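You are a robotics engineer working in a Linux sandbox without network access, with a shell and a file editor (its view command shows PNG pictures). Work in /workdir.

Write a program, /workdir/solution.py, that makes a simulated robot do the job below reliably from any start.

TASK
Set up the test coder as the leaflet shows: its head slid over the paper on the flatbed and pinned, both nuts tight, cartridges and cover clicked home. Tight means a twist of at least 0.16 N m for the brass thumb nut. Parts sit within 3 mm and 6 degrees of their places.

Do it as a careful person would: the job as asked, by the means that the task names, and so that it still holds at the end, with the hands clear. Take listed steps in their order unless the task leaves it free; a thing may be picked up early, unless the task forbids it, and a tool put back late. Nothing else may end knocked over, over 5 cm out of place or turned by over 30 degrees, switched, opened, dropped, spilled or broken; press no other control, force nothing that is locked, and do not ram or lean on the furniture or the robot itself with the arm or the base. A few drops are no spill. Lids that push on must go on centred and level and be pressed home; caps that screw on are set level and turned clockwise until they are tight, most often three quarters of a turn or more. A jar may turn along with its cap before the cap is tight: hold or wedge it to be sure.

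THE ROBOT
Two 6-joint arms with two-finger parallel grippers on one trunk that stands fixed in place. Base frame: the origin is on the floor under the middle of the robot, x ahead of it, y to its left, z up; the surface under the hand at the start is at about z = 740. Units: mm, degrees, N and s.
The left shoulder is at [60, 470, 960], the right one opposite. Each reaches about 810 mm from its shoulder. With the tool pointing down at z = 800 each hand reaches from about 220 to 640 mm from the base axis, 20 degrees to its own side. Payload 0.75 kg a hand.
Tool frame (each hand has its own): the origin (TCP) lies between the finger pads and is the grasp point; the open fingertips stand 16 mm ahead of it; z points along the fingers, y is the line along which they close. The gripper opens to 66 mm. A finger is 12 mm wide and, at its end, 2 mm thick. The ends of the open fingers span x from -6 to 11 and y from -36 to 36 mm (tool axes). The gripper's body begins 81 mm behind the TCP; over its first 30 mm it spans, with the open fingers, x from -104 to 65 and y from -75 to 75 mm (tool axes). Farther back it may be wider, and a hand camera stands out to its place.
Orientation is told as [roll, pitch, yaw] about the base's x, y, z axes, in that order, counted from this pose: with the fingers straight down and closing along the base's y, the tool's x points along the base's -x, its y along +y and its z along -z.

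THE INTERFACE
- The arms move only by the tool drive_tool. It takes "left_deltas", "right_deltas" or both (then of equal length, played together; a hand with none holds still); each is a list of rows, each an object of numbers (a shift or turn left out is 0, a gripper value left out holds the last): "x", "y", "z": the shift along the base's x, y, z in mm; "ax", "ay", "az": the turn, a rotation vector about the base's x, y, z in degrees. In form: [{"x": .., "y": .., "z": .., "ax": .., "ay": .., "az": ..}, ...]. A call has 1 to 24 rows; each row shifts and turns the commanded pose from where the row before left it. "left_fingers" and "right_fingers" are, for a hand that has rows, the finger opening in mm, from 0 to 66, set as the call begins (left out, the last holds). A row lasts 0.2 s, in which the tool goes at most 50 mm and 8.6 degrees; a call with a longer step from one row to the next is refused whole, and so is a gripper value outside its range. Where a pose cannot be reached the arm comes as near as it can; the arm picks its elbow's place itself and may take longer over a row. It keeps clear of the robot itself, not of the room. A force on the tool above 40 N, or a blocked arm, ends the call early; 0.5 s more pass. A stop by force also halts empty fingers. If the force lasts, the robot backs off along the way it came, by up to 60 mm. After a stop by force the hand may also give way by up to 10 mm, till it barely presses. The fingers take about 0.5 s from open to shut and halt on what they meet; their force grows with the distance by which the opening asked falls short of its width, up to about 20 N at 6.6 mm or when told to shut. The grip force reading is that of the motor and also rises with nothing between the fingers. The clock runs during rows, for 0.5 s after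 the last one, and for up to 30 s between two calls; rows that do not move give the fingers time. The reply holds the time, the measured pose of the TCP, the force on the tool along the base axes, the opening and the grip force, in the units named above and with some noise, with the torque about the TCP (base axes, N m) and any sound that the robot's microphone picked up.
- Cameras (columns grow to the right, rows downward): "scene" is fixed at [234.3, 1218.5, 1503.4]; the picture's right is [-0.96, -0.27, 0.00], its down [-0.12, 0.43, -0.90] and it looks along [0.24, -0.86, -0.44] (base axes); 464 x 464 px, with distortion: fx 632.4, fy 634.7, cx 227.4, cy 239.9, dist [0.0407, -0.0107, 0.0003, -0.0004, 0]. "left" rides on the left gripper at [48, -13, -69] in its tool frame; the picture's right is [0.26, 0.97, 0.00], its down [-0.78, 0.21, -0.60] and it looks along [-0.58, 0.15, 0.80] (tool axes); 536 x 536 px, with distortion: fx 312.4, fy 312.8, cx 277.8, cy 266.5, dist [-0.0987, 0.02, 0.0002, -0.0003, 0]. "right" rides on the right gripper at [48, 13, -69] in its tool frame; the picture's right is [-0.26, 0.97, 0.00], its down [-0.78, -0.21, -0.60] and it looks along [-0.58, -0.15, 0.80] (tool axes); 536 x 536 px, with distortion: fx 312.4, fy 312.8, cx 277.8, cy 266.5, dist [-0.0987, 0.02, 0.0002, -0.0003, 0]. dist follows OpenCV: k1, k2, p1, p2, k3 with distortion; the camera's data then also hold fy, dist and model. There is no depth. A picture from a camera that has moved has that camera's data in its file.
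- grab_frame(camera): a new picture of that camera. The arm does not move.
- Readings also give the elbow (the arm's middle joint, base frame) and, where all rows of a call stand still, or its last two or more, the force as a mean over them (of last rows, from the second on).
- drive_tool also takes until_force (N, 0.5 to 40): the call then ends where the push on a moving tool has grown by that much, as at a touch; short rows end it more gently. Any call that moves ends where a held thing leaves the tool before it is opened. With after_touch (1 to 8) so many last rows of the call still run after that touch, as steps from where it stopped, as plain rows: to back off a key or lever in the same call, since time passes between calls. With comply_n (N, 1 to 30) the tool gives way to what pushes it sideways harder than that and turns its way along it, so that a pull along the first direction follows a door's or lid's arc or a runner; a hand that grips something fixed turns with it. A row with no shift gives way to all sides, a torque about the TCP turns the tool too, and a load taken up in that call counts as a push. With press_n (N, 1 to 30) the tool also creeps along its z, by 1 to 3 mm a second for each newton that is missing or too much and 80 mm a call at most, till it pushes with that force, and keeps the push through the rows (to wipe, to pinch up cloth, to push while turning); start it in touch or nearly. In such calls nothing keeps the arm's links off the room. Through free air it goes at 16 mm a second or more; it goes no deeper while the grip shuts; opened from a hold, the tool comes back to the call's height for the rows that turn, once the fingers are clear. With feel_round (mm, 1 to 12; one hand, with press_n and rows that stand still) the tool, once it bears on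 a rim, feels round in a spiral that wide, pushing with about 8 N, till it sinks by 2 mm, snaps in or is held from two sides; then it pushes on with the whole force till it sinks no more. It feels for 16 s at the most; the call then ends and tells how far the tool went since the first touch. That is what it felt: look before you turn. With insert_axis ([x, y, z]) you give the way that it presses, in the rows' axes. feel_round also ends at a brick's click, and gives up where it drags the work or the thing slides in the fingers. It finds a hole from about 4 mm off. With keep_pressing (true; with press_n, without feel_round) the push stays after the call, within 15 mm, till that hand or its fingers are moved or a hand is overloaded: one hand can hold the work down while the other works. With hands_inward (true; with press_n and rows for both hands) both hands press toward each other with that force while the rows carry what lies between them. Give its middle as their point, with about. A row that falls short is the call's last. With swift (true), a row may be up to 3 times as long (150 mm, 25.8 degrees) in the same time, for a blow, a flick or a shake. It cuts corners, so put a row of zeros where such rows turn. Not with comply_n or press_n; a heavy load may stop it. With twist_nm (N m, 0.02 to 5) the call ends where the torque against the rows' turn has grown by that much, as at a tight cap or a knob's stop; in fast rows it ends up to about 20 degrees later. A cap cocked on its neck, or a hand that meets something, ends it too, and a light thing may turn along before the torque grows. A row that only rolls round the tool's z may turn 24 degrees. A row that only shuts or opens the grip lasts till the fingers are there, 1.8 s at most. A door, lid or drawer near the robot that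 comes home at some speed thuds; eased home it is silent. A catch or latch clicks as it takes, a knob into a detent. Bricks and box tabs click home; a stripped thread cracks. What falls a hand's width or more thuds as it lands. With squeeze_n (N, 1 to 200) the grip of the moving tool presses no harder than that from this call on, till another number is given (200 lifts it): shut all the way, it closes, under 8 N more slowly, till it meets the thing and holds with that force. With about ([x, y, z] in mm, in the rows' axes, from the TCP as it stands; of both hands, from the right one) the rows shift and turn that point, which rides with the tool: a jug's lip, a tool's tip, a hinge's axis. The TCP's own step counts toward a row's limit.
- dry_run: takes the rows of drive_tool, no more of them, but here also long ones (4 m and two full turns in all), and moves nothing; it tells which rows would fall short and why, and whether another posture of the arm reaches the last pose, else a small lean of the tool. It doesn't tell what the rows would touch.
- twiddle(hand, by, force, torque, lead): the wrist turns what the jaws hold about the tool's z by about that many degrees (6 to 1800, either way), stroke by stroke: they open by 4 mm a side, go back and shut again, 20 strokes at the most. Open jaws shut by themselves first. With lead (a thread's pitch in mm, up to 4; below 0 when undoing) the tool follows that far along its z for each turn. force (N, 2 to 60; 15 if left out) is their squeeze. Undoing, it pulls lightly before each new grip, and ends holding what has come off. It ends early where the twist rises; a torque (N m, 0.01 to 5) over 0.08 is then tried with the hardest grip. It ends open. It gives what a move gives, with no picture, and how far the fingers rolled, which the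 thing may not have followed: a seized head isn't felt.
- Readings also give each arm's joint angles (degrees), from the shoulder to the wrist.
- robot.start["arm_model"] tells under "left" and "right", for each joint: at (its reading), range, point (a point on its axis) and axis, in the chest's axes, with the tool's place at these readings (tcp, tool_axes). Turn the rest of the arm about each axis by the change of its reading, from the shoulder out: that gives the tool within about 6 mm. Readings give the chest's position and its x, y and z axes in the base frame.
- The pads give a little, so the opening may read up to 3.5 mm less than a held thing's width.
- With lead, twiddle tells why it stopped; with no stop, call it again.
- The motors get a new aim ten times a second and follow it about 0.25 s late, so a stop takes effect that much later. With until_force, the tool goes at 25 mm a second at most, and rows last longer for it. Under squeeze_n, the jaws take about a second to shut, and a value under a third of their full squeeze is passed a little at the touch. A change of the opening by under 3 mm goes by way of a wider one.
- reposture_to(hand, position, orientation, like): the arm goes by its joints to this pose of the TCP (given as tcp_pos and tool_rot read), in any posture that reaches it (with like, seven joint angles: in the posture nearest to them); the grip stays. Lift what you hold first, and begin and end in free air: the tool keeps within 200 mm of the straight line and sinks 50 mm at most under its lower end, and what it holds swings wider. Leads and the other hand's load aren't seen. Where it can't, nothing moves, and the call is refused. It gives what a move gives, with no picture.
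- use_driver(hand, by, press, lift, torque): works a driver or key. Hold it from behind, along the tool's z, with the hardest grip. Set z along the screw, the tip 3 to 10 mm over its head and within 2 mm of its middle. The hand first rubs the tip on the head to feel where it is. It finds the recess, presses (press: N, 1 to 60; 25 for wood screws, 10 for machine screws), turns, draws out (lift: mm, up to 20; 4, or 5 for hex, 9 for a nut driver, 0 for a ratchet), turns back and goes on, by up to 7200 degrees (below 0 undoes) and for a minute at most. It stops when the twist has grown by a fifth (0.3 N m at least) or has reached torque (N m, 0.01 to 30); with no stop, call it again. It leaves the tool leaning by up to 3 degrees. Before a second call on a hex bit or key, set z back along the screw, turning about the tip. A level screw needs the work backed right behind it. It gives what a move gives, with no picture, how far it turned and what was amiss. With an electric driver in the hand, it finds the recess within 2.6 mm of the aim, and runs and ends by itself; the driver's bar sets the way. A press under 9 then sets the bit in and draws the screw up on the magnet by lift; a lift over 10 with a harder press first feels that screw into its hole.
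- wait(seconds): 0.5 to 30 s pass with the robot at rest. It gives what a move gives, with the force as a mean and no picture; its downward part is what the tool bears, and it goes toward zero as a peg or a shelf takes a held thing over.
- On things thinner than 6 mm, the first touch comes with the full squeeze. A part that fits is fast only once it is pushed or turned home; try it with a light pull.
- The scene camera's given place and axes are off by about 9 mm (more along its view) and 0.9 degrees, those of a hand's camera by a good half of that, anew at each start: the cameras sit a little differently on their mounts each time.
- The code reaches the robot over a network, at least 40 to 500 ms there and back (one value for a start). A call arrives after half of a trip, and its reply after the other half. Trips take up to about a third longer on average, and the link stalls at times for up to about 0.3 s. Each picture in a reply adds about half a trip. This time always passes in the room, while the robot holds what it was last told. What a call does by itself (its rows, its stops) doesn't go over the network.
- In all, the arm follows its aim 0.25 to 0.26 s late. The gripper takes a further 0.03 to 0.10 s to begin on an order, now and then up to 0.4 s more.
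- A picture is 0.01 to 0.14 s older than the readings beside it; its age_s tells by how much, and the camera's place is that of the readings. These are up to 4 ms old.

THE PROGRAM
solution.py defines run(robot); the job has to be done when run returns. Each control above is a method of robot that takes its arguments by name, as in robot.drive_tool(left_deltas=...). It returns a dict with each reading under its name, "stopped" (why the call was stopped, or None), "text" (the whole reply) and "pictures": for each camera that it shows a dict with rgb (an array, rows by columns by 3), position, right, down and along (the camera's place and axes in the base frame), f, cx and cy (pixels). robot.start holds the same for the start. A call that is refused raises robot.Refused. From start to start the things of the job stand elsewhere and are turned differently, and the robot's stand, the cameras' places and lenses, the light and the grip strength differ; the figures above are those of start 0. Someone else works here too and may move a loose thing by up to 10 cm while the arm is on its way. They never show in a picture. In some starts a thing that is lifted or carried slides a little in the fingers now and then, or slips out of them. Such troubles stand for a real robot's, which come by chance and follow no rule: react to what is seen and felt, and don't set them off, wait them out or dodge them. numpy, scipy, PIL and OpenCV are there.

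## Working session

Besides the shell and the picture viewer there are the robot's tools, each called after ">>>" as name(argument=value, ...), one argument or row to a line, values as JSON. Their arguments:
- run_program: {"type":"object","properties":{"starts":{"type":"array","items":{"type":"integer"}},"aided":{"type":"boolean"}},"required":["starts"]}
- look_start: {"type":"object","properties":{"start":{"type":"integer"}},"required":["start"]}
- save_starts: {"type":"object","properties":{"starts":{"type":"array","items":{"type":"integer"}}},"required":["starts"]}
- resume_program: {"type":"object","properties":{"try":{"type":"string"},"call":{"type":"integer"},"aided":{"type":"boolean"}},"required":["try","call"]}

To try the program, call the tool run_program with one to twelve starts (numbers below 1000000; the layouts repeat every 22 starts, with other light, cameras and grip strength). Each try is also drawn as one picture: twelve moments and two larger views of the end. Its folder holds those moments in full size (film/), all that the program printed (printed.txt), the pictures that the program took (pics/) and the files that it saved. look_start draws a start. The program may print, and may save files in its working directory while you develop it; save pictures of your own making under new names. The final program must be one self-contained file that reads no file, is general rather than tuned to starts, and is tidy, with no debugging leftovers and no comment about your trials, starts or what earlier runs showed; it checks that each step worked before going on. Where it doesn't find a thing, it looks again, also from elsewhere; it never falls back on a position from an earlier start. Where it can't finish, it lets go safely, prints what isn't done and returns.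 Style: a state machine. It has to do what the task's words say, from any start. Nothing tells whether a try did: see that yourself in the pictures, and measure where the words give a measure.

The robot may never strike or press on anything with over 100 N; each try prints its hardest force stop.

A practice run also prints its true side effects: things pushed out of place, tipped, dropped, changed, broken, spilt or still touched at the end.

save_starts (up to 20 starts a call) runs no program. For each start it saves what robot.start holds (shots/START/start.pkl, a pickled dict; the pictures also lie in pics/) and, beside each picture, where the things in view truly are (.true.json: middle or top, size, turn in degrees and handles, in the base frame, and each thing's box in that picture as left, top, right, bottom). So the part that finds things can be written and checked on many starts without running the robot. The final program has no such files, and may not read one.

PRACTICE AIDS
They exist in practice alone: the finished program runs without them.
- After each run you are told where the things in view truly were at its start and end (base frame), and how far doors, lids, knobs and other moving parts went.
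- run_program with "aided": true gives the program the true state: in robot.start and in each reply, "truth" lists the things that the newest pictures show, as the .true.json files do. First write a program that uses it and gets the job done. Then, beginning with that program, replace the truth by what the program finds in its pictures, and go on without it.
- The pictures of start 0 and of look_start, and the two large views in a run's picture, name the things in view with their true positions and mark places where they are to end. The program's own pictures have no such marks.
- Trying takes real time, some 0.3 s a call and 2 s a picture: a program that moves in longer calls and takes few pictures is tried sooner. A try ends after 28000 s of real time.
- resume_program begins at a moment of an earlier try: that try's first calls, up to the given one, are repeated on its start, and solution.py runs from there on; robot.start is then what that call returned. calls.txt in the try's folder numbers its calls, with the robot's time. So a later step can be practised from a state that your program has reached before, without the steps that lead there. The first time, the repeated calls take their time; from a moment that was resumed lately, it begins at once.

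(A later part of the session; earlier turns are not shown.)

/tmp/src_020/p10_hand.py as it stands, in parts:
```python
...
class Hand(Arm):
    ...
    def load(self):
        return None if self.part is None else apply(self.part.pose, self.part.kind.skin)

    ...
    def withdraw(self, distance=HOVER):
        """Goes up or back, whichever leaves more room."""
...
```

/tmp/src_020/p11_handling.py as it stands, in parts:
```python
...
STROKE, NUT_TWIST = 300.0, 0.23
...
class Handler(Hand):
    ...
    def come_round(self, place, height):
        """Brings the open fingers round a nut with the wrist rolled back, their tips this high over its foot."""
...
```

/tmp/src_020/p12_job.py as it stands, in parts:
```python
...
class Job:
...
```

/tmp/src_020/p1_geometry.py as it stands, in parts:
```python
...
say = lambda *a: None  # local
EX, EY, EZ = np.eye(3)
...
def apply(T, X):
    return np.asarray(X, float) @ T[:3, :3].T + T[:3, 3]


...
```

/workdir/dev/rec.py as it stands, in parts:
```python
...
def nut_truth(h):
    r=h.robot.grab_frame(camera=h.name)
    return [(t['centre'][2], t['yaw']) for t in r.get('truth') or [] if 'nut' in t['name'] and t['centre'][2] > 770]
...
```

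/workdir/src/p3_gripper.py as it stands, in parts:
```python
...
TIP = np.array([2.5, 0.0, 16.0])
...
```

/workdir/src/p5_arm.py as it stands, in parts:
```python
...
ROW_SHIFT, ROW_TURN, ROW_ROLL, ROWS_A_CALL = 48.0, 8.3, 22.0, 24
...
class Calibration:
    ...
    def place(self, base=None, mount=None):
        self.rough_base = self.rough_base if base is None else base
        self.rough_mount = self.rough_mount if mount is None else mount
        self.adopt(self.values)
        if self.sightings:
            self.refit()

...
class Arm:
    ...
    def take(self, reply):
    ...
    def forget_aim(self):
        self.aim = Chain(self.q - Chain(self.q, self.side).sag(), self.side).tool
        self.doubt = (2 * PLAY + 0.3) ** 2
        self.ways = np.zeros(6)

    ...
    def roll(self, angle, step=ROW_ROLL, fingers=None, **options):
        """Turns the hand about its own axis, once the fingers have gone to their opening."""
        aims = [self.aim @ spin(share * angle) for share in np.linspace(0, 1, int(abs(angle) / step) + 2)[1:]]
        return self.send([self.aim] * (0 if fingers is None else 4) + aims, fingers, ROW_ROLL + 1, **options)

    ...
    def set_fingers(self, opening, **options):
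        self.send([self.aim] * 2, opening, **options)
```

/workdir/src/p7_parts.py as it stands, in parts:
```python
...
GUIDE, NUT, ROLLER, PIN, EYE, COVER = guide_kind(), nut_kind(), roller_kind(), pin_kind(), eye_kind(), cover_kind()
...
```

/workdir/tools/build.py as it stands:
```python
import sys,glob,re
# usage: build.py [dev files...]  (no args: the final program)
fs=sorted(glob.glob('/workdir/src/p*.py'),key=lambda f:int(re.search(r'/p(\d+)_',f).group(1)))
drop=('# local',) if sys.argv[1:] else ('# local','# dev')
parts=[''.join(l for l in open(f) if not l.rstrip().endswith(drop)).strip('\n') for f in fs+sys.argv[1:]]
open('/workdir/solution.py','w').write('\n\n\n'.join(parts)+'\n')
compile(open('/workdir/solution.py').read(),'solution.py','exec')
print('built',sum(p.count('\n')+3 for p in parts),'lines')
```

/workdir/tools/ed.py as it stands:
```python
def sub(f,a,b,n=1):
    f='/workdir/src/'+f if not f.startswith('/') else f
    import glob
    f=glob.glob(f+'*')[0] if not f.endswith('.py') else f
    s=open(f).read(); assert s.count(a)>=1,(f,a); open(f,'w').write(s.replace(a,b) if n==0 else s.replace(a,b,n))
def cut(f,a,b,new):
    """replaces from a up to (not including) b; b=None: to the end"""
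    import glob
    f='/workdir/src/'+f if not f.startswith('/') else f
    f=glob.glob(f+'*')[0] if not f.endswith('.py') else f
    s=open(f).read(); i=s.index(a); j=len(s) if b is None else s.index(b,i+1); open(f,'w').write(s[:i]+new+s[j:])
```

```bash
cd /workdir; cat src/p5_*.py
```

```text
from p4_things import *  # local
# ---------------------------------------------------------------------------------------------
# The arms: kinematics, calibration against the coder, and moves that allow for joint friction.
# Joint vectors hold the six joints that move, as the motors read them.
# ---------------------------------------------------------------------------------------------

LINKS = np.array([305.9, 300.05, 199.8])
ELBOW_BEND = 11.22
JOINT_LOW = np.array([-170, -95, 22, -150, 14, -171])
JOINT_HIGH = np.array([170, 68.6, 165, 150, 122, 171])
SHOULDER_END = 68.0
PLAY = np.array([0.12, 0.74, 0.42, 0.16, 0.16, 0.17])
SCATTER = np.array([0.08, 0.14, 0.25, 0.11, 0.16, 0.11])
GIVE = np.array([0.15, 0.15, 0.14, 0.6, 0.6, 0.6])
FINGERS_DOWN = np.diag([-1.0, 1.0, -1.0])
ROW_SHIFT, ROW_TURN, ROW_ROLL, ROWS_A_CALL = 48.0, 8.3, 22.0, 24
BLOCKED = 4.2


def about(axis, angle):
    """Rotation matrices about the x (0), y (1) or z axis (2), for an array of angles."""
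    c, s = np.cos(angle * RAD), np.sin(angle * RAD)
    R = np.zeros(np.shape(angle) + (3, 3))
    i, j = (axis + 1) % 3, (axis + 2) % 3
    R[..., axis, axis], R[..., i, i], R[..., j, j], R[..., i, j], R[..., j, i] = 1, c, c, -s, s
    return R


class Chain:
    """An arm's links at the joint vectors q, in the robot's base frame."""

    def __init__(self, q, side, links=LINKS):
        q = np.moveaxis(np.asarray(q, float), -1, 0)
        plane = about(2, side * q[0])
        forearm = plane @ about(1, q[1] + q[2])
        rolled = forearm @ about(2, side * q[3])
        R = rolled @ about(1, q[4]) @ about(2, side * q[5])
        self.shoulder = np.array([60, -470 * side, 960.0]) + 0 * R[..., 0]
        self.elbow = self.shoulder + links[0] * (plane @ about(1, q[1] + ELBOW_BEND))[..., 2]
        self.wrist = self.elbow + links[1] * forearm[..., 2]
        self.tool = np.zeros(R.shape[:-2] + (4, 4))
        self.tool[..., :3, :3], self.tool[..., :3, 3], self.tool[..., 3, 3] = R, self.wrist + links[2] * R[..., 2], 1
        self.axes = np.stack([side * plane[..., 2], plane[..., 1], plane[..., 1], side * forearm[..., 2],
                              rolled[..., 1], side * R[..., 2]], -2)
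        self.pivots = np.stack([self.shoulder, self.shoulder, self.elbow] + [self.wrist] * 3, -2)

    def torques(self, force, place):
        """The torque (N m) at each joint of a force on the hand."""
        return (np.cross(place[..., None, :] - self.pivots, force) * self.axes).sum(-1) / 1000

    def sag(self):
        """How far the arm's weight takes each joint from its aim."""
        weight = -7.85 * EZ
        upper = self.torques(weight, 0.32 * self.shoulder + 0.68 * self.elbow) * (1, 1, 0, 0, 0, 0)
        lower = self.torques(weight, 0.45 * self.elbow + 0.55 * self.wrist) * (1, 1, 1, 0, 0, 0)
        hand = self.torques(weight, (self.tool @ (-8, 0, -125, 1))[..., :3])
        return GIVE * (upper + lower + hand)


def solve(T, side, links=LINKS):
    """Joint vectors for tool poses in the robot's base frame; not a number where out of reach."""
    R = T[..., :3, :3]
    x, y, z = np.moveaxis(T[..., :3, 3] - links[2] * R[..., 2] - (60, -470 * side, 960), -1, 0)
    heading, rise, span = np.arctan2(y, x) / RAD, np.arctan2(np.hypot(x, y), z) / RAD, np.sqrt(x * x + y * y + z * z)
    with np.errstate(invalid="ignore"):
        upper = rise - np.arccos((links[0] ** 2 + span ** 2 - links[1] ** 2) / (2 * links[0] * span)) / RAD
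        lower = rise + np.arccos((links[1] ** 2 + span ** 2 - links[0] ** 2) / (2 * links[1] * span)) / RAD
    W = np.swapaxes(about(2, heading) @ about(1, lower), -1, -2) @ R
    return np.stack([side * heading, upper - ELBOW_BEND, lower - upper + ELBOW_BEND,
                     side * np.arctan2(W[..., 1, 2], W[..., 0, 2]) / RAD,
                     np.arccos(np.clip(W[..., 2, 2], -1, 1)) / RAD,
                     side * np.arctan2(W[..., 2, 1], -W[..., 2, 0]) / RAD], -1)


def differences(A, B):
    """Like `difference`, for rows of poses."""
    turns = Rotation.from_matrix(A[:, :3, :3] @ np.swapaxes(B[:, :3, :3], 1, 2)).as_rotvec(degrees=True)
    return np.c_[A[:, :3, 3] - B[:, :3, 3], turns]


def between(A, B, shares):
    """Poses on the straight way from A to B."""
    step = difference(B, A)
    return np.array([displaced(A, share * step) for share in shares])


def eased(rows):
    """Shares of the way at the end of each row, for a move that starts and stops gently."""
    speeds = np.minimum(1, np.minimum(np.arange(1, rows + 1) / 1.5, np.arange(rows, 0, -1) / 2.5))
    return np.cumsum(speeds) / speeds.sum()


class Calibration:
    """Where the tool truly is, in the coder's frame, at given joint readings.

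    It is learnt from sightings: camera poses found by fitting the coder's shape to pictures. The
    unknowns are the base's pose, the joints' offsets, the links' lengths and the camera's mount.
    """

    SPREAD = np.r_[60, 60, 4, 0.35, 0.35, 5, 1.2, 0.6, 0.7, 2.8, 2.5, 2.5, 1.2, 1.2, 1.0, 0.6, 0.4, 0.6, 0.2, 0.2, 0.2]
    READING_NOISE = np.diag(np.square([0.4, 0.4, 0.4, 0.08, 0.08, 0.08]))

    def __init__(self, side, mount):
        self.side, self.rough_mount, self.rough_base = side, mount, np.eye(4)
        self.values = np.zeros(21)
        self.sightings = []
        self.adopt(self.values)

    def adopt(self, values):
        self.base = displaced(self.rough_base, values[:6])
        self.offsets, self.links = values[6:12], LINKS + values[12:15]
        self.mount = displaced(self.rough_mount, values[15:])

    def place(self, base=None, mount=None):
        self.rough_base = self.rough_base if base is None else base
        self.rough_mount = self.rough_mount if mount is None else mount
        self.adopt(self.values)
        if self.sightings:
            self.refit()

    def chain(self, q):
        return Chain(q + self.offsets, self.side, self.links)

    def tool(self, q):
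        return self.base @ self.chain(q).tool

    def joints(self, T):
        return solve(inverse(self.base) @ T, self.side, self.links) - self.offsets

    def learn(self, q, camera, covariance):
        self.sightings.append((q, camera, np.linalg.cholesky(np.linalg.inv(covariance + self.READING_NOISE)).T))
        self.refit()

    def refit(self):
        q, cameras, whiten = (np.array(column) for column in zip(*self.sightings[-80:]))

        def misfit(values):
            self.adopt(values)
            return np.einsum("nij,nj->ni", whiten, differences(self.tool(q) @ self.mount, cameras))

        for _ in range(2):
            now = misfit(self.values)
            J = np.stack([(misfit(self.values + 0.01 * e) - now) / 0.01 for e in np.eye(21)], -1).reshape(-1, 21)
            w = np.repeat(1 / (1 + (now ** 2).sum(1) / 50) ** 0.5 if len(q) > 3 else np.ones(len(q)), 6)
            normal = J.T @ (J * w[:, None]) + np.diag(self.SPREAD ** -2)
            self.values = self.values - np.linalg.solve(normal, J.T @ (w * now.ravel()) + self.values / self.SPREAD ** 2)
        self.adopt(self.values)


class Arm:
    """Drives one arm. Poses given to it are true tool poses in the coder's frame.

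    A joint only moves once its aim leads it by its play. So every move first takes up the play in
    the direction of travel, and the estimate of the aim is corrected by how the joints follow it.
    """

    def __init__(self, robot, name):
        self.robot, self.name, self.side = robot, name, 1 if name == "right" else -1
        self.calibration = Calibration(self.side, MOUNTS[name])
        self.trim = np.zeros(6)
        self.has_clicked = False
        self.take(robot.start)
        self.forget_aim()

    def take(self, reply):
        R = Rotation.from_euler("xyz", reply[self.name + "_tool_rot"], degrees=True).as_matrix()
        by_motors = np.delete(np.array(reply[self.name + "_joint angles"], float), 2)
        by_pose = solve(pose(reply[self.name + "_tcp_pos"], R @ FINGERS_DOWN), self.side)
        self.q = by_pose if np.abs(by_pose - by_motors).max() < 0.5 else by_motors
        self.force = np.array(reply[self.name + "_contact_force"], float)
        self.twist = float(reply[self.name + "_moment"][2])
        self.opening = float(reply[self.name + "_gripper_width"])
        self.has_clicked = self.has_clicked or any(sound in str(reply.get("heard")) for sound in ("snap", "click"))
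        self.reply = reply

    def forget_aim(self):
        self.aim = Chain(self.q - Chain(self.q, self.side).sag(), self.side).tool
        self.doubt = (2 * PLAY + 0.3) ** 2
        self.ways = np.zeros(6)

    @property
    def tool(self):
        return displaced(self.calibration.tool(self.q), self.trim)

    def joints(self, T):
        return self.calibration.joints(displaced(T, -self.trim))

    def slack(self):
        """How far each joint's aim leads it."""
        return np.nan_to_num(solve(self.aim, self.side) - self.q + Chain(self.q, self.side).sag())

    @property
    def is_blocked(self):
        return self.force[2] > BLOCKED

    def send(self, aims, fingers=None, row_turn=ROW_TURN, **options):
        """Plays the aims as rows. Tells whether all of them were played."""
        rows = []
        for aim in aims:
            step = difference(aim, self.aim)
            parts = int(max(np.linalg.norm(step[:3]) / ROW_SHIFT, np.linalg.norm(step[3:]) / row_turn)) + 1
            rows += [dict(zip(("x", "y", "z", "ax", "ay", "az"), np.round(step / parts, 4).tolist()))] * parts
            self.aim = aim
        if fingers is not None:
            options[self.name + "_fingers"] = float(np.clip(fingers, 0, OPEN))
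        for first in range(0, len(rows), ROWS_A_CALL):
            self.take(self.robot.drive_tool(**{self.name + "_deltas": rows[first:first + ROWS_A_CALL]}, **options))
            if self.reply["stopped"] or "out of reach" in self.reply["text"]:
                self.forget_aim()
                return False
        return True

    def aims_along(self, path, pushes=None):
        """Aims that take the joints along the path, and the way each joint last goes."""
        path = np.vstack([self.q, path])
        ways, slacks = np.zeros(6), []
        last = path[0].copy()
        for k in range(1, len(path)):
            ahead = path[min(k + 1, len(path) - 1)] - last
            moving = np.abs(ahead) > 0.025
            ways[moving], last[moving] = np.sign(ahead[moving]), path[k, moving]
            slacks.append(ways * PLAY)
        chain = Chain(path, self.side)
        aims = path - chain.sag() + np.array(slacks[:1] + slacks)
        if pushes is not None:
            forces = np.vstack([np.zeros(3), pushes]) @ self.calibration.base[:3, :3]
            aims += GIVE * chain.torques(forces[:, None], chain.tool[:, :3, 3])
        aims[:, 1], aims[:, 2] = np.minimum(aims[:, 1], SHOULDER_END), np.maximum(aims[:, 2], ELBOW_BEND + 3)
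        return list(Chain(aims, self.side).tool), ways

    def follow(self, path, free=True, rest=0, pushes=None, fingers=None):
        """Goes along a path of joint vectors; in free air the arm learns where its aim is."""
        before = self.q
        aims, ways = self.aims_along(path, pushes)
        if not self.send(aims + aims[-1:] * rest, fingers):
            return False
        self.doubt += np.minimum(0.4, 0.05 + 0.01 * np.abs(self.q - before).sum()) ** 2 + (0.2 * PLAY * (ways - self.ways)) ** 2
        self.ways = np.where(ways == 0, self.ways, ways)
        if free and not self.is_blocked:
            self.correct_aim(ways, before)
        return True

    def correct_aim(self, ways, before):
        """A joint that has moved trails its aim by its play, and none trails it by more."""
        slack, moved = self.slack(), self.q - before
        ways = np.where(ways == 0, np.sign(moved) * (np.abs(moved) > SCATTER), ways)
        trailing = np.where(ways == 0, np.clip(slack, -PLAY, PLAY), ways * PLAY)
        gain = self.doubt / (self.doubt + SCATTER ** 2)
        self.doubt *= 1 - gain * np.abs(ways)
        self.aim = Chain(self.q - Chain(self.q, self.side).sag() + slack + gain * (trailing - slack), self.side).tool

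    def swing(self, stops, speed=1.0, fingers=None):
        """Goes through the given joint vectors, all joints in step between one and the next."""
        corners = np.vstack([self.q, stops])
        path = np.vstack([np.linspace(a, b, 12, endpoint=False) for a, b in zip(corners, corners[1:])] + [corners[-1]])
        tools = Chain(path, self.side).tool
        steps = differences(tools[1:], tools[:-1])
        rows = np.maximum(np.linalg.norm(steps[:, :3], axis=1) / ROW_SHIFT, np.linalg.norm(steps[:, 3:], axis=1) / ROW_TURN)
        rows = np.r_[0, np.cumsum(rows + 1e-6)]
        marks = rows[-1] * eased(int(rows[-1] / (0.95 * speed) + 2.5))
        return self.follow(np.stack([np.interp(marks, rows, joint) for joint in path.T], 1), rest=1, fingers=fingers)

    def line_to(self, goal, step):
        """Joint vectors on the straight way to a pose, about `step` mm apart."""
        start, way = self.tool, difference(goal, self.tool)
        rows = int(max(np.linalg.norm(way[:3]) / step, np.linalg.norm(way[3:]) / 5) + 1.5)
        path = np.array([self.joints(T) for T in between(start, goal, eased(rows))])
        return path[np.isfinite(path).all(1)]

    def glide(self, goal, step=12.0, free=True, rest=1, fingers=None):
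        """Goes straight to a pose."""
        path = self.line_to(goal, step)
        return len(path) > 0 and self.follow(path, free, rest, fingers=fingers)

    def rub(self, point, shifts, forces):
        """Shifts a point that rides with the tool while it bears down with these forces.

        The wrist alone moves it sideways, since a turn of the shoulder or the elbow would upset the force.
        """
        chain, base = self.calibration.chain(self.q), self.calibration.base[:3, :3]
        slopes = np.c_[np.cross(chain.axes, apply(chain.tool, point) - chain.pivots) @ base.T * RAD, chain.axes[:, 2]]
        slopes *= np.array([0, 1, 0, 1, 1, 1])[:, None]
        path = self.q + shifts @ np.linalg.solve(slopes @ slopes.T + 0.05 * np.eye(6), slopes[:, :3]).T
        path[:, 1] = np.maximum.accumulate(np.maximum(path[:, 1], self.q[1] + 0.03))
        return self.follow(path, False, 1, np.outer(np.broadcast_to(forces, len(path)), -EZ))

    def ease(self):
        """Takes the load off the hand: the aim goes to the middle of each joint's play."""
        self.ways = np.zeros(6)
        self.send([Chain(self.q - Chain(self.q, self.side).sag(), self.side).tool])

    def roll(self, angle, step=ROW_ROLL, fingers=None, **options):
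        """Turns the hand about its own axis, once the fingers have gone to their opening."""
        aims = [self.aim @ spin(share * angle) for share in np.linspace(0, 1, int(abs(angle) / step) + 2)[1:]]
        return self.send([self.aim] * (0 if fingers is None else 4) + aims, fingers, ROW_ROLL + 1, **options)

    def miss(self, goal, point=TIP):
        """How far a point that rides with the tool lies from where it would at the goal."""
        return apply(self.tool, point) - apply(goal, point)

    def settle(self, goal, tolerance=0.5, point=TIP, tries=4):
        """Corrects until the point lies within the tolerance of where it would at the goal."""
        for _ in range(tries):
            if np.linalg.norm(self.miss(goal, point) * (1, 1, 0.5)) < tolerance or not self.glide(goal, 4.0):
                break
        return np.linalg.norm(self.miss(goal, point) * (1, 1, 0.5)) < 2 * tolerance

    def set_fingers(self, opening, **options):
        self.send([self.aim] * 2, opening, **options)
```

```bash
cd /workdir; for s in 0 14 2 3 13; do echo == $s; grep -E "STROKE|NUT|TROUBLE" runs/020_start$s/say.txt | grep -v "NUT on\|NUT turned" | tail -n 24 | cut -c1-200; done
```

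```text
== 0
[158]   STROKE 300 1198 [ 0.1 -0.7  7.9] [-7.  -8.4  5.3] twist 0.01 24.5 None [(788.0, 64.0)]
[168]   STROKE 169 1498 [-0.  -0.3  7.8] [ 6.7  6.7 -3.7] twist 0.02 24.6 None [(788.0, -106.0)]
[178]   STROKE 169 1667 [-1.4 -0.8  8.8] [-6.1 -7.  -0.9] twist 0.09 25.2 None [(787.0, 85.0)]
[186]   STROKE 169 1836 [-0.2 -0.2  7.4] [2.7 2.5 5.2] twist 0.09 24.4 None [(787.0, -80.0)]
[195]   STROKE 169 2006 [-0.4 -0.   7.1] [-6.3 -7.4  2.6] twist 0.03 25.1 None [(786.0, 113.0)]
[203]   STROKE 69 2175 [ 6.7 -9.5  8.5] [-1.8 -1.5 -2.9] twist -0.21 18.6 stopped in row 14 (right hand): the torque grew by the amoun [(786.0, 104.0)]
[203] TROUBLE the nut is not between the fingers
[218]   STROKE 69 300 [ 11.  -11.4  11.9] [-2.4 -2.7  0.3] twist 0.00 0.2 stopped in row 8 (right hand): the held thing left the tool; [(786.0, 104.0)]
[218] TROUBLE the nut is not between the fingers
[230]   STROKE 63 300 [ 12.7 -10.5  11.2] [-1.3 -1.9  0.1] twist 0.03 0.0 stopped in row 9 (right hand): the held thing left the tool; [(786.0, 99.0)]
[230] TROUBLE the nut is not between the fingers
[241]   STROKE 118 300 [  1.3 -17.4   9.4] [ 0.8 -0.2  0.5] twist 0.04 0.0 stopped in row 12 (right hand): the held thing left the tool [(786.0, 97.0)]
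[241] TROUBLE the nut is not between the fingers
[253]   STROKE 48 300 [13.6 -8.3 15.2] [-1.9 -2.2 -0.2] twist -0.01 0.1 stopped in row 7 (right hand): the held thing left the tool; [(786.0, 94.0)]
[253] TROUBLE the nut is not between the fingers
[264]   STROKE 51 300 [13.8 -7.8 12.8] [-3.7 -3.2 -0.2] twist -0.01 0.0 stopped in row 7 (right hand): the held thing left the tool; [(786.0, 93.0)]
[264] TROUBLE the nut is not between the fingers
[275]   STROKE 58 300 [ 12.8 -10.5  11. ] [-2.3 -3.4 -0.4] twist -0.03 0.0 stopped in row 8 (right hand): the held thing left the tool; [(786.0, 90.0)]
[275] TROUBLE the nut is not between the fingers
[286]   STROKE 13 300 [ 8.2 -0.2 10. ] [ 6.2  5.7 -8.2] twist -0.05 21.7 stopped in row 7 (right hand): the torque grew by the amount [(786.0, 88.0)]
[294]   STROKE 63 313 [ 12.2 -10.2  12.2] [-2.7 -2.3 -0.9] twist 0.00 0.0 stopped in row 13 (right hand): the held thing left the tool [(786.0, 88.0)]
[294] TROUBLE the nut is not between the fingers
[305]   STROKE 64 300 [ 12.6 -10.4  11. ] [-2.1 -1.  -0.9] twist 0.03 0.2 stopped in row 9 (right hand): the held thing left the tool; [(786.0, 87.0)]
[305] TROUBLE the nut is not between the fingers
== 14
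[274]   STROKE 170 1667 [-0.4 -0.2  6.9] [-3.6 -4.1  2.1] twist 0.07 25.1 None [(786.0, 8.0), (787.0, -97.0)]
[282]   STROKE 170 1836 [-0.  -0.   6.8] [-1.1 -0.7  1. ] twist 0.08 25.0 None [(786.0, 8.0), (787.0, 95.0)]
[290]   STROKE 168 2006 [-0.2 -0.3  6.5] [ 0.9 -0.1  1.3] twist -0.06 24.3 stopped in row 23 (right hand): the torque grew by the amoun [(786.0, 8.0), (786.0, -71.0)]
[298]   STROKE 67 2174 [ 7.4 -9.6  7.5] [-1.8 -0.5 -0.3] twist -0.34 18.3 stopped in row 13 (right hand): the torque grew by the amoun [(786.0, 8.0), (786.0, -75.0)]
[298] TROUBLE the nut is not between the fingers
[309]   STROKE 147 300 [ -6.6 -16.4  10. ] [-0.5 -0.7  0. ] twist 0.04 0.0 stopped in row 13 (right hand): the held thing left the tool [(786.0, 8.0), (786.0, -78.0)]
[309] TROUBLE the nut is not between the fingers
[323]   STROKE 138 300 [ -6.4 -16.1  10.2] [ 0.2 -0.3  3. ] twist -0.03 0.0 stopped in row 12 (right hand): the held thing left the tool [(786.0, 8.0), (786.0, -79.0)]
[323] TROUBLE the nut is not between the fingers
[335]   STROKE 138 300 [ -5.7 -15.7  10.9] [-0.6 -0.4  3.9] twist -0.02 0.2 stopped in row 11 (right hand): the held thing left the tool [(786.0, 8.0), (786.0, -79.0)]
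[335] TROUBLE the nut is not between the fingers
[346]   STROKE 164 300 [-9.  -6.5  8.6] [-2.2 -1.2  5.7] twist -0.40 19.8 stopped in row 13 (right hand): the torque grew by the amoun [(786.0, 8.0), (786.0, -83.0)]
[346] TROUBLE the nut is not between the fingers
[357]   STROKE 61 300 [-4.6  4.7 10.5] [-0.8 -1.   2.3] twist -0.13 24.8 stopped in row 9 (right hand): the torque grew by the amount [(786.0, 8.0), (786.0, -83.0)]
[365]   STROKE 101 361 [  2.9 -16.4  11.4] [-0.4 -0.1  0.4] twist 0.02 0.0 stopped in row 16 (right hand): the held thing left the tool [(786.0, 8.0), (786.0, -83.0)]
[365] TROUBLE the nut is not between the fingers
[377]   STROKE 121 300 [  0.9 -17.2  11. ] [-0.8  0.5  0.6] twist -0.03 0.1 stopped in row 11 (right hand): the held thing left the tool [(786.0, 8.0), (786.0, -84.0)]
[377] TROUBLE the nut is not between the fingers
[388]   STROKE 62 300 [-11.2  11.1   9.8] [-5.6  3.6 -0.9] twist 0.05 20.7 stopped in row 9 (right hand): the torque grew by the amount [(786.0, 8.0), (786.0, -85.0)]
[397]   STROKE 108 362 [-3.9  7.7 17. ] [-0.5 -1.2  0.8] twist 0.06 0.0 stopped in row 18 (right hand): the held thing left the tool [(786.0, 8.0), (786.0, -85.0)]
[397] TROUBLE the nut is not between the fingers
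[408]   STROKE 123 300 [-0.7 -4.1 11.4] [-3.2 -4.2  5.8] twist -0.23 24.4 stopped in row 12 (right hand): the torque grew by the amoun [(786.0, 8.0), (786.0, -85.0)]
[416]   STROKE 107 423 [  1.8 -16.6  11.1] [-1.   0.2  1.6] twist 0.00 0.0 stopped in row 17 (right hand): the held thing left the tool [(786.0, 8.0), (786.0, -85.0)]
[416] TROUBLE the nut is not between the fingers
== 2
[136]   NUT pulled [-0.5  0.1  7.6] [  1.5  -1.2 -13.2]
[146]   STROKE 299 300 [-0.3  0.1  9.1] [-2.4  1.9  2.9] twist 0.03 24.2 None [(791.0, 142.0)]
[155]   STROKE 299 599 [-1.   0.8  9.1] [ 2.2 -2.7  0. ] twist 0.06 24.5 None [(790.0, -157.0)]
[163]   STROKE 299 899 [0.1 0.1 7.3] [-1.5  2.4  3.3] twist 0.02 24.1 None [(789.0, -96.0)]
[171]   STROKE 300 1198 [ 0.  -0.   8.3] [-1.7  3.   2.6] twist 0.05 24.4 None [(788.0, -36.0)]
[180]   STROKE 169 1498 [ 0.1 -0.7  7.4] [-2.3  3.4  1.1] twist 0.04 24.5 None [(788.0, 154.0)]
[191]   STROKE 169 1667 [-0.6  0.3  8.2] [ 3.6 -4.5  3.8] twist 0.00 25.2 None [(787.0, -14.0)]
[203]   STROKE 170 1837 [ 0.  -1.7  5.5] [ 2.2 -2.5  0.9] twist -0.01 24.7 None [(787.0, 179.0)]
[215]   STROKE 169 2006 [-0.7  1.1  6.8] [ 2.2 -2.  -0.4] twist 0.22 24.6 None [(786.0, 10.0)]
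[226]   STROKE 20 2175 [-0.5 -0.6  6.8] [-1.9  2.  -0.2] twist -0.08 25.0 stopped in row 8 (left hand): the torque grew by the amount  [(786.0, 4.0)]
[234]   STROKE 23 2196 [-0.2 -0.9  7.9] [-0.8  1.2 -3.7] twist -0.11 24.8 stopped in row 8 (left hand): the torque grew by the amount  [(786.0, 3.0)]
[257]   NUT pulled [-0.4 -1.5  6.5] [  0.2   2.  -11.8]
[267]   STROKE 299 300 [-0.2  0.8  9.5] [-0.1  2.1  5.2] twist 0.08 24.5 None [(786.0, 3.0), (791.0, 132.0)]
[275]   STROKE 300 599 [-0.1  0.7  9. ] [1.4 0.9 2.4] twist 0.02 24.4 None [(786.0, 3.0), (790.0, -168.0)]
[283]   STROKE 300 899 [-0.   0.3  8.2] [ 0.9  0.8 -0.2] twist -0.01 24.1 None [(786.0, 3.0), (789.0, -108.0)]
[294]   STROKE 299 1199 [-0.2 -0.3  8.7] [-2.8 -3.3 -0.4] twist 0.07 24.5 None [(786.0, 3.0), (788.0, -47.0)]
[302]   STROKE 170 1498 [ 0.2 -0.2  7.8] [-1.6 -1.9  0.9] twist 0.03 24.2 None [(786.0, 3.0), (788.0, 143.0)]
[310]   STROKE 170 1668 [-0.4 -0.8  7.5] [2.7 2.6 4.9] twist 0.02 25.0 None [(786.0, 3.0), (787.0, -27.0)]
[318]   STROKE 169 1838 [0.5 0.2 6.5] [-2.  -2.8  0.1] twist 0.03 24.7 None [(786.0, 3.0), (787.0, 168.0)]
[326]   STROKE 169 2007 [-0.1 -0.7  7.4] [-0.4 -1.   2.9] twist 0.11 24.7 None [(786.0, 3.0), (786.0, -4.0)]
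[336]   STROKE 30 2176 [-2.5 -0.1  6.5] [-1.5 -1.5 -0.5] twist -0.09 24.8 stopped in row 9 (right hand): the torque grew by the amount [(786.0, 3.0), (786.0, -17.0)]
[344]   STROKE 37 2206 [ 7.1 -1.3  8. ] [0.6 2.1 0.5] twist -0.30 23.3 stopped in row 9 (right hand): the torque grew by the amount [(786.0, 3.0), (786.0, -23.0)]
[471] TROUBLE the red cartridge is not where it was
== 3
[102]   NUT pulled [-0.7  0.1  4.5] [  4.1   5.2 -18.6]
[112]   STROKE 300 300 [-0.2  1.5 11. ] [-2.6 -3.   2.1] twist 0.03 24.4 None [(791.0, -56.0)]
[122]   STROKE 299 600 [-0.5  0.6 10. ] [-2.4 -2.6 -2.6] twist 0.05 24.1 None [(790.0, 5.0)]
[130]   STROKE 300 899 [-0.5  0.9  9. ] [-1.9 -2.  -0.5] twist -0.04 24.3 None [(789.0, 66.0)]
[138]   STROKE 300 1198 [-0.2  0.9  8.6] [1.7 2.  3. ] twist -0.04 24.2 None [(788.0, 126.0)]
[147]   STROKE 169 1498 [-1.8 -0.5  6.5] [ 0.2  1.  -4.5] twist 0.08 24.4 None [(788.0, -43.0)]
[156]   STROKE 170 1668 [-0.5  0.1  6.5] [-4.4 -5.   2. ] twist 0.05 24.7 None [(787.0, 148.0)]
[168]   STROKE 170 1838 [-0.3  0.2  7.1] [1.1 1.3 0.4] twist 0.03 24.4 None [(787.0, -17.0)]
[178]   STROKE 169 2008 [-0.1  0.5  7.1] [-3.7 -5.9  0.8] twist 0.09 24.8 None [(786.0, 173.0)]
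[186]   STROKE 50 2178 [ 5.7 -3.5  6.8] [ 0.3 -0.4  0. ] twist -0.19 23.1 stopped in row 12 (right hand): the torque grew by the amoun [(786.0, 143.0)]
[195]   STROKE 16 2228 [1.8 0.5 8.7] [ 0.3 -1.2 -0.1] twist -0.14 24.2 stopped in row 7 (right hand): the torque grew by the amount [(786.0, 143.0)]
[233]   NUT pulled [-0.6  0.5  5.8] [  3.2   1.5 -23.3]
[243]   STROKE 299 300 [-0.2  0.   9.5] [ 0.7  1.5 -0.8] twist 0.01 24.2 None [(791.0, 173.0)]
[253]   STROKE 300 599 [-0.2  0.6  8.9] [-0.5  1.1  1.8] twist -0.03 24.2 None [(790.0, -127.0)]
[261]   STROKE 299 899 [-0.6  0.2  7.2] [-1.9 -1.5  1.2] twist 0.01 24.4 None [(789.0, -67.0)]
[270]   STROKE 300 1198 [-0.3  0.7  8.3] [2.9 4.  5.5] twist -0.07 24.2 None [(788.0, -6.0)]
[280]   STROKE 170 1498 [-1.8 -0.4  7.4] [-5.8 -3.2  7. ] twist 0.04 24.2 None [(788.0, -176.0)]
[288]   STROKE 169 1669 [-1.5 -0.2  8.3] [-6.2 -3.8  8.1] twist 0.08 25.2 None [(787.0, 14.0)]
[297]   STROKE 170 1838 [-0.9  0.1  8.5] [-0.3 -0.9 -4.3] twist 0.08 24.5 None [(787.0, -151.0)]
[305]   STROKE 170 2008 [-1.4 -0.2  6.8] [-6.8 -4.4  9.9] twist 0.08 24.1 None [(786.0, 39.0)]
[313]   STROKE 36 2178 [-0.3  0.1  7.2] [-1.8 -0.9 -1.5] twist -0.12 24.5 stopped in row 9 (right hand): the torque grew by the amount [(786.0, 144.0), (786.0, 19.0)]
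[321]   STROKE 12 2214 [0.3 0.1 7. ] [-0.6  0.7 -3. ] twist -0.14 24.5 stopped in row 7 (right hand): the torque grew by the amount [(786.0, 144.0), (786.0, 13.0)]
== 13
[213]   NUT pulled [-0.2 -0.3  5.3] [  3.5   2.  -16.1]
[224]   STROKE 300 300 [-0.3 -0.7 10.6] [ 4.7  3.8 -7.6] twist 0.07 25.3 None [(786.0, 71.0), (791.0, -54.0)]
[232]   STROKE 299 600 [ 0.1 -0.2  9.2] [ 0.4 -0.5  1.9] twist 0.07 25.0 None [(786.0, 71.0), (790.0, 6.0)]
[240]   STROKE 299 898 [-0.2 -0.7  8.1] [-1.1 -0.8  3.8] twist 0.07 24.9 None [(786.0, 71.0), (789.0, 68.0)]
[248]   STROKE 300 1197 [0.  0.1 7.9] [-4.2 -4.1 -0.7] twist 0.00 25.2 None [(786.0, 71.0), (788.0, 129.0)]
[256]   STROKE 170 1497 [-0.9 -0.6  7.9] [-4.3 -3.8  2.1] twist 0.07 25.2 None [(786.0, 71.0), (788.0, -38.0)]
[268]   STROKE 170 1667 [ 0.  -0.4  6.4] [1.7 0.6 1.9] twist -0.01 24.5 None [(786.0, 71.0), (787.0, 153.0)]
[279]   STROKE 170 1836 [-1.7 -0.8  7.4] [-2.  -0.7  0.7] twist 0.09 24.9 None [(786.0, 71.0), (787.0, -16.0)]
[289]   STROKE 169 2006 [1.6 0.4 8.4] [ 9.9  7.7 -4.5] twist 0.07 24.4 None [(786.0, 71.0), (786.0, -180.0)]
[300]   STROKE 52 2175 [ 0.6 -1.1  7.8] [ 0.7  1.4 -0.2] twist -0.20 24.7 stopped in row 12 (right hand): the torque grew by the amoun [(786.0, 71.0), (786.0, 148.0)]
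[308]   STROKE 76 2227 [  3.7 -11.2   6.5] [-2.6 -1.5  3.6] twist -0.29 19.2 stopped in row 14 (right hand): the torque grew by the amoun [(786.0, 71.0), (786.0, 145.0)]
[308] TROUBLE the nut is not between the fingers
[319]   STROKE 140 300 [-10.5 -14.1   9.9] [ 0.1 -0.1  5.5] twist -0.04 0.2 stopped in row 12 (right hand): the held thing left the tool [(786.0, 71.0), (786.0, 145.0)]
[319] TROUBLE the nut is not between the fingers
[330]   STROKE 48 300 [13.  -9.9 12.2] [1.4 0.6 0.3] twist 0.05 0.1 stopped in row 7 (right hand): the held thing left the tool; [(786.0, 71.0), (786.0, 143.0)]
[330] TROUBLE the nut is not between the fingers
[341]   STROKE 125 300 [ -3.8 -17.4  10.4] [ 1.2 -0.1  1.5] twist -0.01 0.3 stopped in row 12 (right hand): the held thing left the tool [(786.0, 71.0), (786.0, 142.0)]
[341] TROUBLE the nut is not between the fingers
[353]   STROKE 8 300 [ 6.7 -0.8 11.1] [ 6.4  4.5 -8.2] twist -0.23 23.1 stopped in row 6 (right hand): the torque grew by the amount [(786.0, 71.0), (786.0, 140.0)]
[362]   STROKE 6 308 [ 1.1  0.  11.1] [ 0.5 -0.6 -0.4] twist -0.10 24.4 stopped in row 7 (right hand): the torque grew by the amount [(786.0, 71.0), (786.0, 140.0)]
[568] TROUBLE the cover did not come between the fingers
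[583] TROUBLE the cover did not come between the fingers
[595] TROUBLE the cover did not come between the fingers
[599] TROUBLE the cover is not where it was
```

```bash
cd /workdir; ls runs/020_start2; cat runs/020_start2/printed.txt | tail -20 | cut -c1-400; cat dev/x_nut.py | head -80; python3 - <<'E'
import pickle
log,notes,done=pickle.load(open('runs/020_start2/log.pkl','rb'))
for k in (215,226,234):
    print(k,log[k][0],{a:(b if not isinstance(b,list) else len(b)) for a,b in log[k][1].items()})
    print(log[k][2].get('text')[:1500])
    print([t for t in log[k][2].get('truth',[]) if 'nut' in t['name']])
E
```

```text
calls.txt
film
film.png
log.pkl
pics
printed.txt
say.txt
solution.py
The coder is set up.
calls 572 pics 119 real 1115 cpu 138
def main(robot):
    job=Job(robot); job.steps=GUIDE_SEATS+NUT_SEATS+[ROLLER_SEAT]; job.run()
215 grab_frame {'camera': 'left'}
taken
[{'name': 'brass thumb nut', 'centre': [345.0, 61.0, 786.0], 'size': [26.0, 26.0, 17.0], 'yaw': 10.0, 'tilt': 0, 'foot_top_z': [778.0, 795.0]}]
226 grab_frame {'camera': 'left'}
taken
[{'name': 'brass thumb nut', 'centre': [345.0, 61.0, 786.0], 'size': [26.0, 26.0, 17.0], 'yaw': 4.0, 'tilt': 0, 'foot_top_z': [778.0, 795.0]}]
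234 grab_frame {'camera': 'left'}
taken
[{'name': 'brass thumb nut', 'centre': [345.0, 61.0, 786.0], 'size': [26.0, 26.0, 17.0], 'yaw': 3.0, 'tilt': 0, 'foot_top_z': [778.0, 795.0]}]
```

```bash
cd /workdir; python3 - <<'E'
import pickle,re,numpy as np
from scipy.spatial.transform import Rotation as Ro
np.set_printoptions(precision=2,suppress=True,linewidth=200)
for s in (0,2,3,6,7,13,14,15,16):
    log,notes,done=pickle.load(open(f'runs/020_start{s}/log.pkl','rb'))
    out=[]
    for l in open(f'runs/020_start{s}/say.txt'):
        if 'STROKE' in l:
            k=int(l[1:l.index(']')])-1
            name,kw,r,_=log[k]
            h='left' if 'left_deltas' in kw else 'right'
            z=(Ro.from_euler('xyz',r[h+'_tool_rot'],degrees=True).as_matrix()@np.diag([-1,1,-1.]))[:,2]
            out.append('%.2f%s'%(-np.dot(r[h+'_moment'],z),'*' if r['stopped'] else ''))
    print(s,h,' '.join(out[:26]), 'grip',r[h+'_grip_force'])
print(log[k][2]['text'])
E
```

```text
0 right 0.09 -0.01 0.02 0.01 0.02 0.09 0.09 0.03 -0.21* -0.00* 0.03* 0.04* -0.01* -0.01* -0.03* -0.05* -0.00* 0.03* grip 15.6
2 right 0.02 0.06 0.03 0.06 0.03 0.01 0.00 0.23 -0.09* -0.11* 0.08 0.02 -0.01 0.07 0.03 0.03 0.03 0.10 -0.09* -0.29* grip 22.3
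3 right 0.03 0.05 -0.03 -0.03 0.08 0.05 0.03 0.08 -0.19* -0.14* 0.01 -0.03 0.02 -0.07 0.05 0.08 0.08 0.09 -0.12* -0.14* grip 29.9
6 right 0.04 0.06 0.05 0.03 -0.01 0.01 0.04 0.14 -0.12* -0.02* 0.05 0.04 0.10 0.05 -0.01 0.06 0.00 0.14 -0.22* -0.20* grip 32.9
7 right 0.07 0.05 0.06 -0.00 0.01 0.02 0.03 0.16 -0.26* -0.15* -0.04 0.03 0.09 0.00 -0.00 0.06 -0.01 0.08 -0.08* -0.04* grip 24.9
13 right -0.02 0.06 0.05 0.06 0.02 0.00 0.07 0.19 -0.20* -0.14* 0.07 0.08 0.07 -0.00 0.07 -0.02 0.09 0.08 -0.20* -0.29* -0.04* 0.06* -0.01* -0.22* -0.10* grip 24.1
14 right 0.03 -0.04 0.06 -0.01 0.02 0.05 0.01 0.02 -0.17* -0.06* 0.03 0.03 0.05 0.08 0.08 0.07 0.07 -0.06* -0.34* 0.04* -0.03* -0.02* -0.40* -0.13* 0.02* -0.03* grip 17.3
15 right -0.00 -0.02 0.05 0.06 -0.03 0.04 0.02 0.21 -0.18* -0.14* 0.06 0.01 0.03 0.04 0.02 0.07 -0.04 0.00* -0.22* grip 32.0
16 left 0.02 0.04 -0.03 0.03 -0.04 -0.02 0.12 0.21 -0.24* -0.10* -0.02 0.06 -0.03 0.08 -0.01 0.09 0.02 0.17 -0.10* -0.27* grip 32.8
time_s: 651.9
left_tcp_pos: [341.6, 133.3, 808.2]
left_tool_rot: [1.0, 8.4, 74.1]
left_contact_force: [-0.1, 0.3, -1.0]
left_moment: [-0.15, -0.01, -0.26]
left_gripper_width: 23.8
left_grip_force: 32.8
left_joint angles: [46.6, 28.2, 0.0, 101.2, 10.5, 47.6, 113.7]
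left_elbow: [195.8, 329.9, 1194.1]
right_tcp_pos: [335.4, -471.7, 1091.7]
right_tool_rot: [-0.4, -0.3, 0.1]
right_contact_force: [-0.9, 0.1, 0.2]
right_moment: [0.01, 0.0, 0.0]
right_gripper_width: 35.2
right_grip_force: 0.0
right_joint angles: [-0.1, -15.8, 0.0, 100.8, -0.4, 94.8, -0.2]
right_elbow: [37.3, -469.2, 1264.9]
left joints allow a turn about the tool's z of: [290.0, -60.0]
chest position: [-0.1, 0.0, 959.9]
chest axes: [[1.0, 0.0, 0.0], [0.0, 1.0, 0.0], [0.0, 0.0, 1.0]]
stopped in row 9 (left hand): the torque grew by the amount asked; the commanded pose is now the measured one
```

```bash
cd /workdir; PYTHONPATH=tools python3 - <<'E'
from ed import *
sub('p5_', '''        self.twist = float(reply[self.name + "_moment"][2])''', '''        self.twist = float(np.dot(reply[self.name + "_moment"], R[:, 2]))''')
E
cat > dev/x_nut.py <<'E'
def steps(h,place,n,deg,tag):
    q0=h.q[5]; p0=apply(h.tool,TIP[2]*EZ); out=[]
    for k in range(n):
        h.roll(0.01 if k==0 else deg); tw=h.twist
        d=np.linalg.norm((apply(h.tool,TIP[2]*EZ)-p0)[:2])
        ys=[y for z,y in nut_truth(h)]
        out.append('%.0f:%.2f/%.1f/%s'%(abs(h.q[5]-q0),tw,d,','.join('%.0f'%y for y in ys)))
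        if d>4: break
    say('  ',tag,'grip',h.reply[h.name+'_grip_force'],' '.join(out))
def tighten(self, place):
    turned=STROKE
    for _ in range(16):
        self.come_round(place, max(7.5, 12 - turned / 360))
        before, is_near = self.q[5], turned > 1700
        self.roll(*((240, 12.0) if is_near else (STROKE, ROW_ROLL)), fingers=0, twist_nm=0.1)
        stroke = abs(self.q[5] - before); turned+=stroke
        say('  STROKE', round(stroke), round(turned), apply(self.tool, TIP[2] * EZ) - place[:3, 3], 'twist %.2f' % self.twist, round(self.opening, 1), str(self.reply['stopped'])[:60], nut_truth(self))
        if self.reply['stopped']:
            steps(self,place,16,3,'NIP')
            if turned>1900:
                self.come_round(place,7.5); self.set_fingers(0); steps(self,place,12,2,'PROBE')
                self.come_round(place,7.5)
                r=self.robot.twiddle(hand=self.name,by=60,force=30,torque=0.2,lead=1.0); self.take(r); self.forget_aim()
                say('  TWIDDLE',r['text'].split('\n')[-3:],nut_truth(self))
                self.set_fingers(self.width + 16); self.withdraw(); return
Handler.tighten=tighten
_open=Job.open_seats
Job.open_seats=lambda s:[x for x in _open(s) if x.kind in (GUIDE,NUT)]
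Job.inspect=lambda s: s.finish
E
python3 tools/build.py dev/rec.py dev/x_nut.py && python3 -c "import solution"
```

```text
built 2618 lines
```

>>> run_program(
  starts=[0,14,3],
  aided=true,
)

```text
start 0: the program ran to its end; ended at 683 s after 423 calls; force stops 0; side effects: none; picture: runs/023_start0/film.png
truly, at the start (base frame, mm): paper guide middle [455.0, -339.0, 748.0], turned -179.0 degrees; paper guide middle [368.0, -336.0, 748.0], turned -68.0 degrees; hold-down roller middle [512.0, -400.0, 760.0], turned -90.0 degrees; lock pin middle [513.0, -550.0, 750.0], turned 41.0 degrees; photo eye middle [323.0, -495.0, 764.0], turned 35.0 degrees; brass thumb nut middle [702.0, -384.0, 748.0], turned 137.0 degrees; brass thumb nut middle [665.0, -308.0, 748.0], turned -40.0 degrees; print cartridge middle [548.0, 191.0, 770.0], turned -59.0 degrees; print cartridge middle [330.0, 117.0, 770.0], turned 127.0 degrees; print cartridge middle [640.0, 74.0, 770.0], turned -120.0 degrees; head cover middle [376.0, 285.0, 765.0], turned 101.0 degrees; coder head middle [524.0, -3.0, 807.0], slid to 0.0 (shut 0.0, open 215.0)
truly, at the end (base frame, mm): paper guide middle [411.0, -211.0, 770.0], turned 90.0 degrees; paper guide middle [410.0, -89.0, 770.0], turned -90.0 degrees; hold-down roller middle [512.0, -400.0, 760.0], turned -90.0 degrees; lock pin middle [513.0, -550.0, 750.0], turned 41.0 degrees; photo eye middle [323.0, -495.0, 764.0], turned 35.0 degrees; brass thumb nut middle [395.0, -211.0, 786.0], turned 64.0 degrees; brass thumb nut middle [395.0, -89.0, 786.0], turned -19.0 degrees; print cartridge middle [548.0, 191.0, 770.0], turned -59.0 degrees; print cartridge middle [330.0, 117.0, 770.0], turned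 127.0 degrees; print cartridge middle [640.0, 74.0, 770.0], turned -120.0 degrees; head cover middle [376.0, 285.0, 765.0], turned 101.0 degrees
truly, parts that move: coder head slides from 0 (shut) to 215 (open) mm: 0 at the start, 0 to 0 on the way, 0 at the end
Not done: head over the paper
calls 424 pics 63 real 885 cpu 70

start 14: the program ran to its end; ended at 614 s after 392 calls; force stops 0; side effects: none; picture: runs/023_start14/film.png
truly, at the start (base frame, mm): paper guide middle [647.0, -210.0, 748.0], turned 4.0 degrees; paper guide middle [377.0, -408.0, 748.0], turned -66.0 degrees; hold-down roller middle [462.0, -350.0, 760.0], turned -90.0 degrees; lock pin middle [599.0, -88.0, 750.0], turned 64.0 degrees; photo eye middle [275.0, -236.0, 764.0], turned -32.0 degrees; brass thumb nut middle [544.0, -463.0, 748.0], turned -121.0 degrees; brass thumb nut middle [295.0, -321.0, 748.0], turned -102.0 degrees; print cartridge middle [398.0, 169.0, 770.0], turned 123.0 degrees; print cartridge middle [319.0, 367.0, 770.0], turned -61.0 degrees; print cartridge middle [499.0, 179.0, 770.0], turned 26.0 degrees; head cover middle [356.0, 269.0, 765.0], turned -153.0 degrees; coder head middle [474.0, 47.0, 807.0], slid to 0.0 (shut 0.0, open 215.0)
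truly, at the end (base frame, mm): paper guide middle [361.0, -161.0, 770.0], turned 90.0 degrees; paper guide middle [361.0, -40.0, 770.0], turned 90.0 degrees; hold-down roller middle [462.0, -350.0, 760.0], turned -90.0 degrees; lock pin middle [599.0, -88.0, 750.0], turned 64.0 degrees; photo eye middle [275.0, -236.0, 764.0], turned -32.0 degrees; brass thumb nut middle [345.0, -39.0, 786.0], turned 22.0 degrees; brass thumb nut middle [345.0, -161.0, 786.0], turned -46.0 degrees; print cartridge middle [398.0, 169.0, 770.0], turned 123.0 degrees; print cartridge middle [319.0, 367.0, 770.0], turned -61.0 degrees; print cartridge middle [499.0, 179.0, 770.0], turned 26.0 degrees; head cover middle [356.0, 269.0, 765.0], turned -153.0 degrees
truly, parts that move: coder head slides from 0 (shut) to 215 (open) mm: 0 at the start, 0 to 0 on the way, 0 at the end
Not done: head over the paper
calls 393 pics 56 real 808 cpu 58

start 3: the program ran to its end; ended at 784 s after 416 calls; force stops 0; side effects: none; picture: runs/023_start3/film.png
truly, at the start (base frame, mm): paper guide middle [602.0, -327.0, 748.0], turned 93.0 degrees; paper guide middle [392.0, -374.0, 748.0], turned 104.0 degrees; hold-down roller middle [462.0, -450.0, 760.0], turned -90.0 degrees; lock pin middle [600.0, -93.0, 750.0], turned 141.0 degrees; photo eye middle [333.0, -417.0, 764.0], turned -99.0 degrees; brass thumb nut middle [396.0, -518.0, 748.0], turned -112.0 degrees; brass thumb nut middle [679.0, -498.0, 748.0], turned -164.0 degrees; print cartridge middle [550.0, 103.0, 770.0], turned 32.0 degrees; print cartridge middle [348.0, 102.0, 770.0], turned -26.0 degrees; print cartridge middle [672.0, -112.0, 770.0], turned 87.0 degrees; head cover middle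 [432.0, 259.0, 765.0], turned -137.0 degrees; coder head middle [474.0, -53.0, 807.0], slid to 0.0 (shut 0.0, open 215.0)
truly, at the end (base frame, mm): paper guide middle [362.0, -260.0, 770.0], turned 90.0 degrees; paper guide middle [362.0, -139.0, 770.0], turned 89.0 degrees; hold-down roller middle [462.0, -450.0, 760.0], turned -90.0 degrees; lock pin middle [600.0, -93.0, 750.0], turned 141.0 degrees; photo eye middle [333.0, -417.0, 764.0], turned -99.0 degrees; brass thumb nut middle [345.0, -139.0, 786.0], turned 63.0 degrees; brass thumb nut middle [345.0, -261.0, 786.0], turned 11.0 degrees; print cartridge middle [550.0, 103.0, 770.0], turned 32.0 degrees; print cartridge middle [348.0, 102.0, 770.0], turned -26.0 degrees; print cartridge middle [672.0, -112.0, 770.0], turned 87.0 degrees; head cover middle [432.0, 259.0, 765.0], turned -137.0 degrees
truly, parts that move: coder head slides from 0 (shut) to 215 (open) mm: 0 at the start, 0 to 0 on the way, 0 at the end
Not done: head over the paper
calls 417 pics 63 real 982 cpu 71
```

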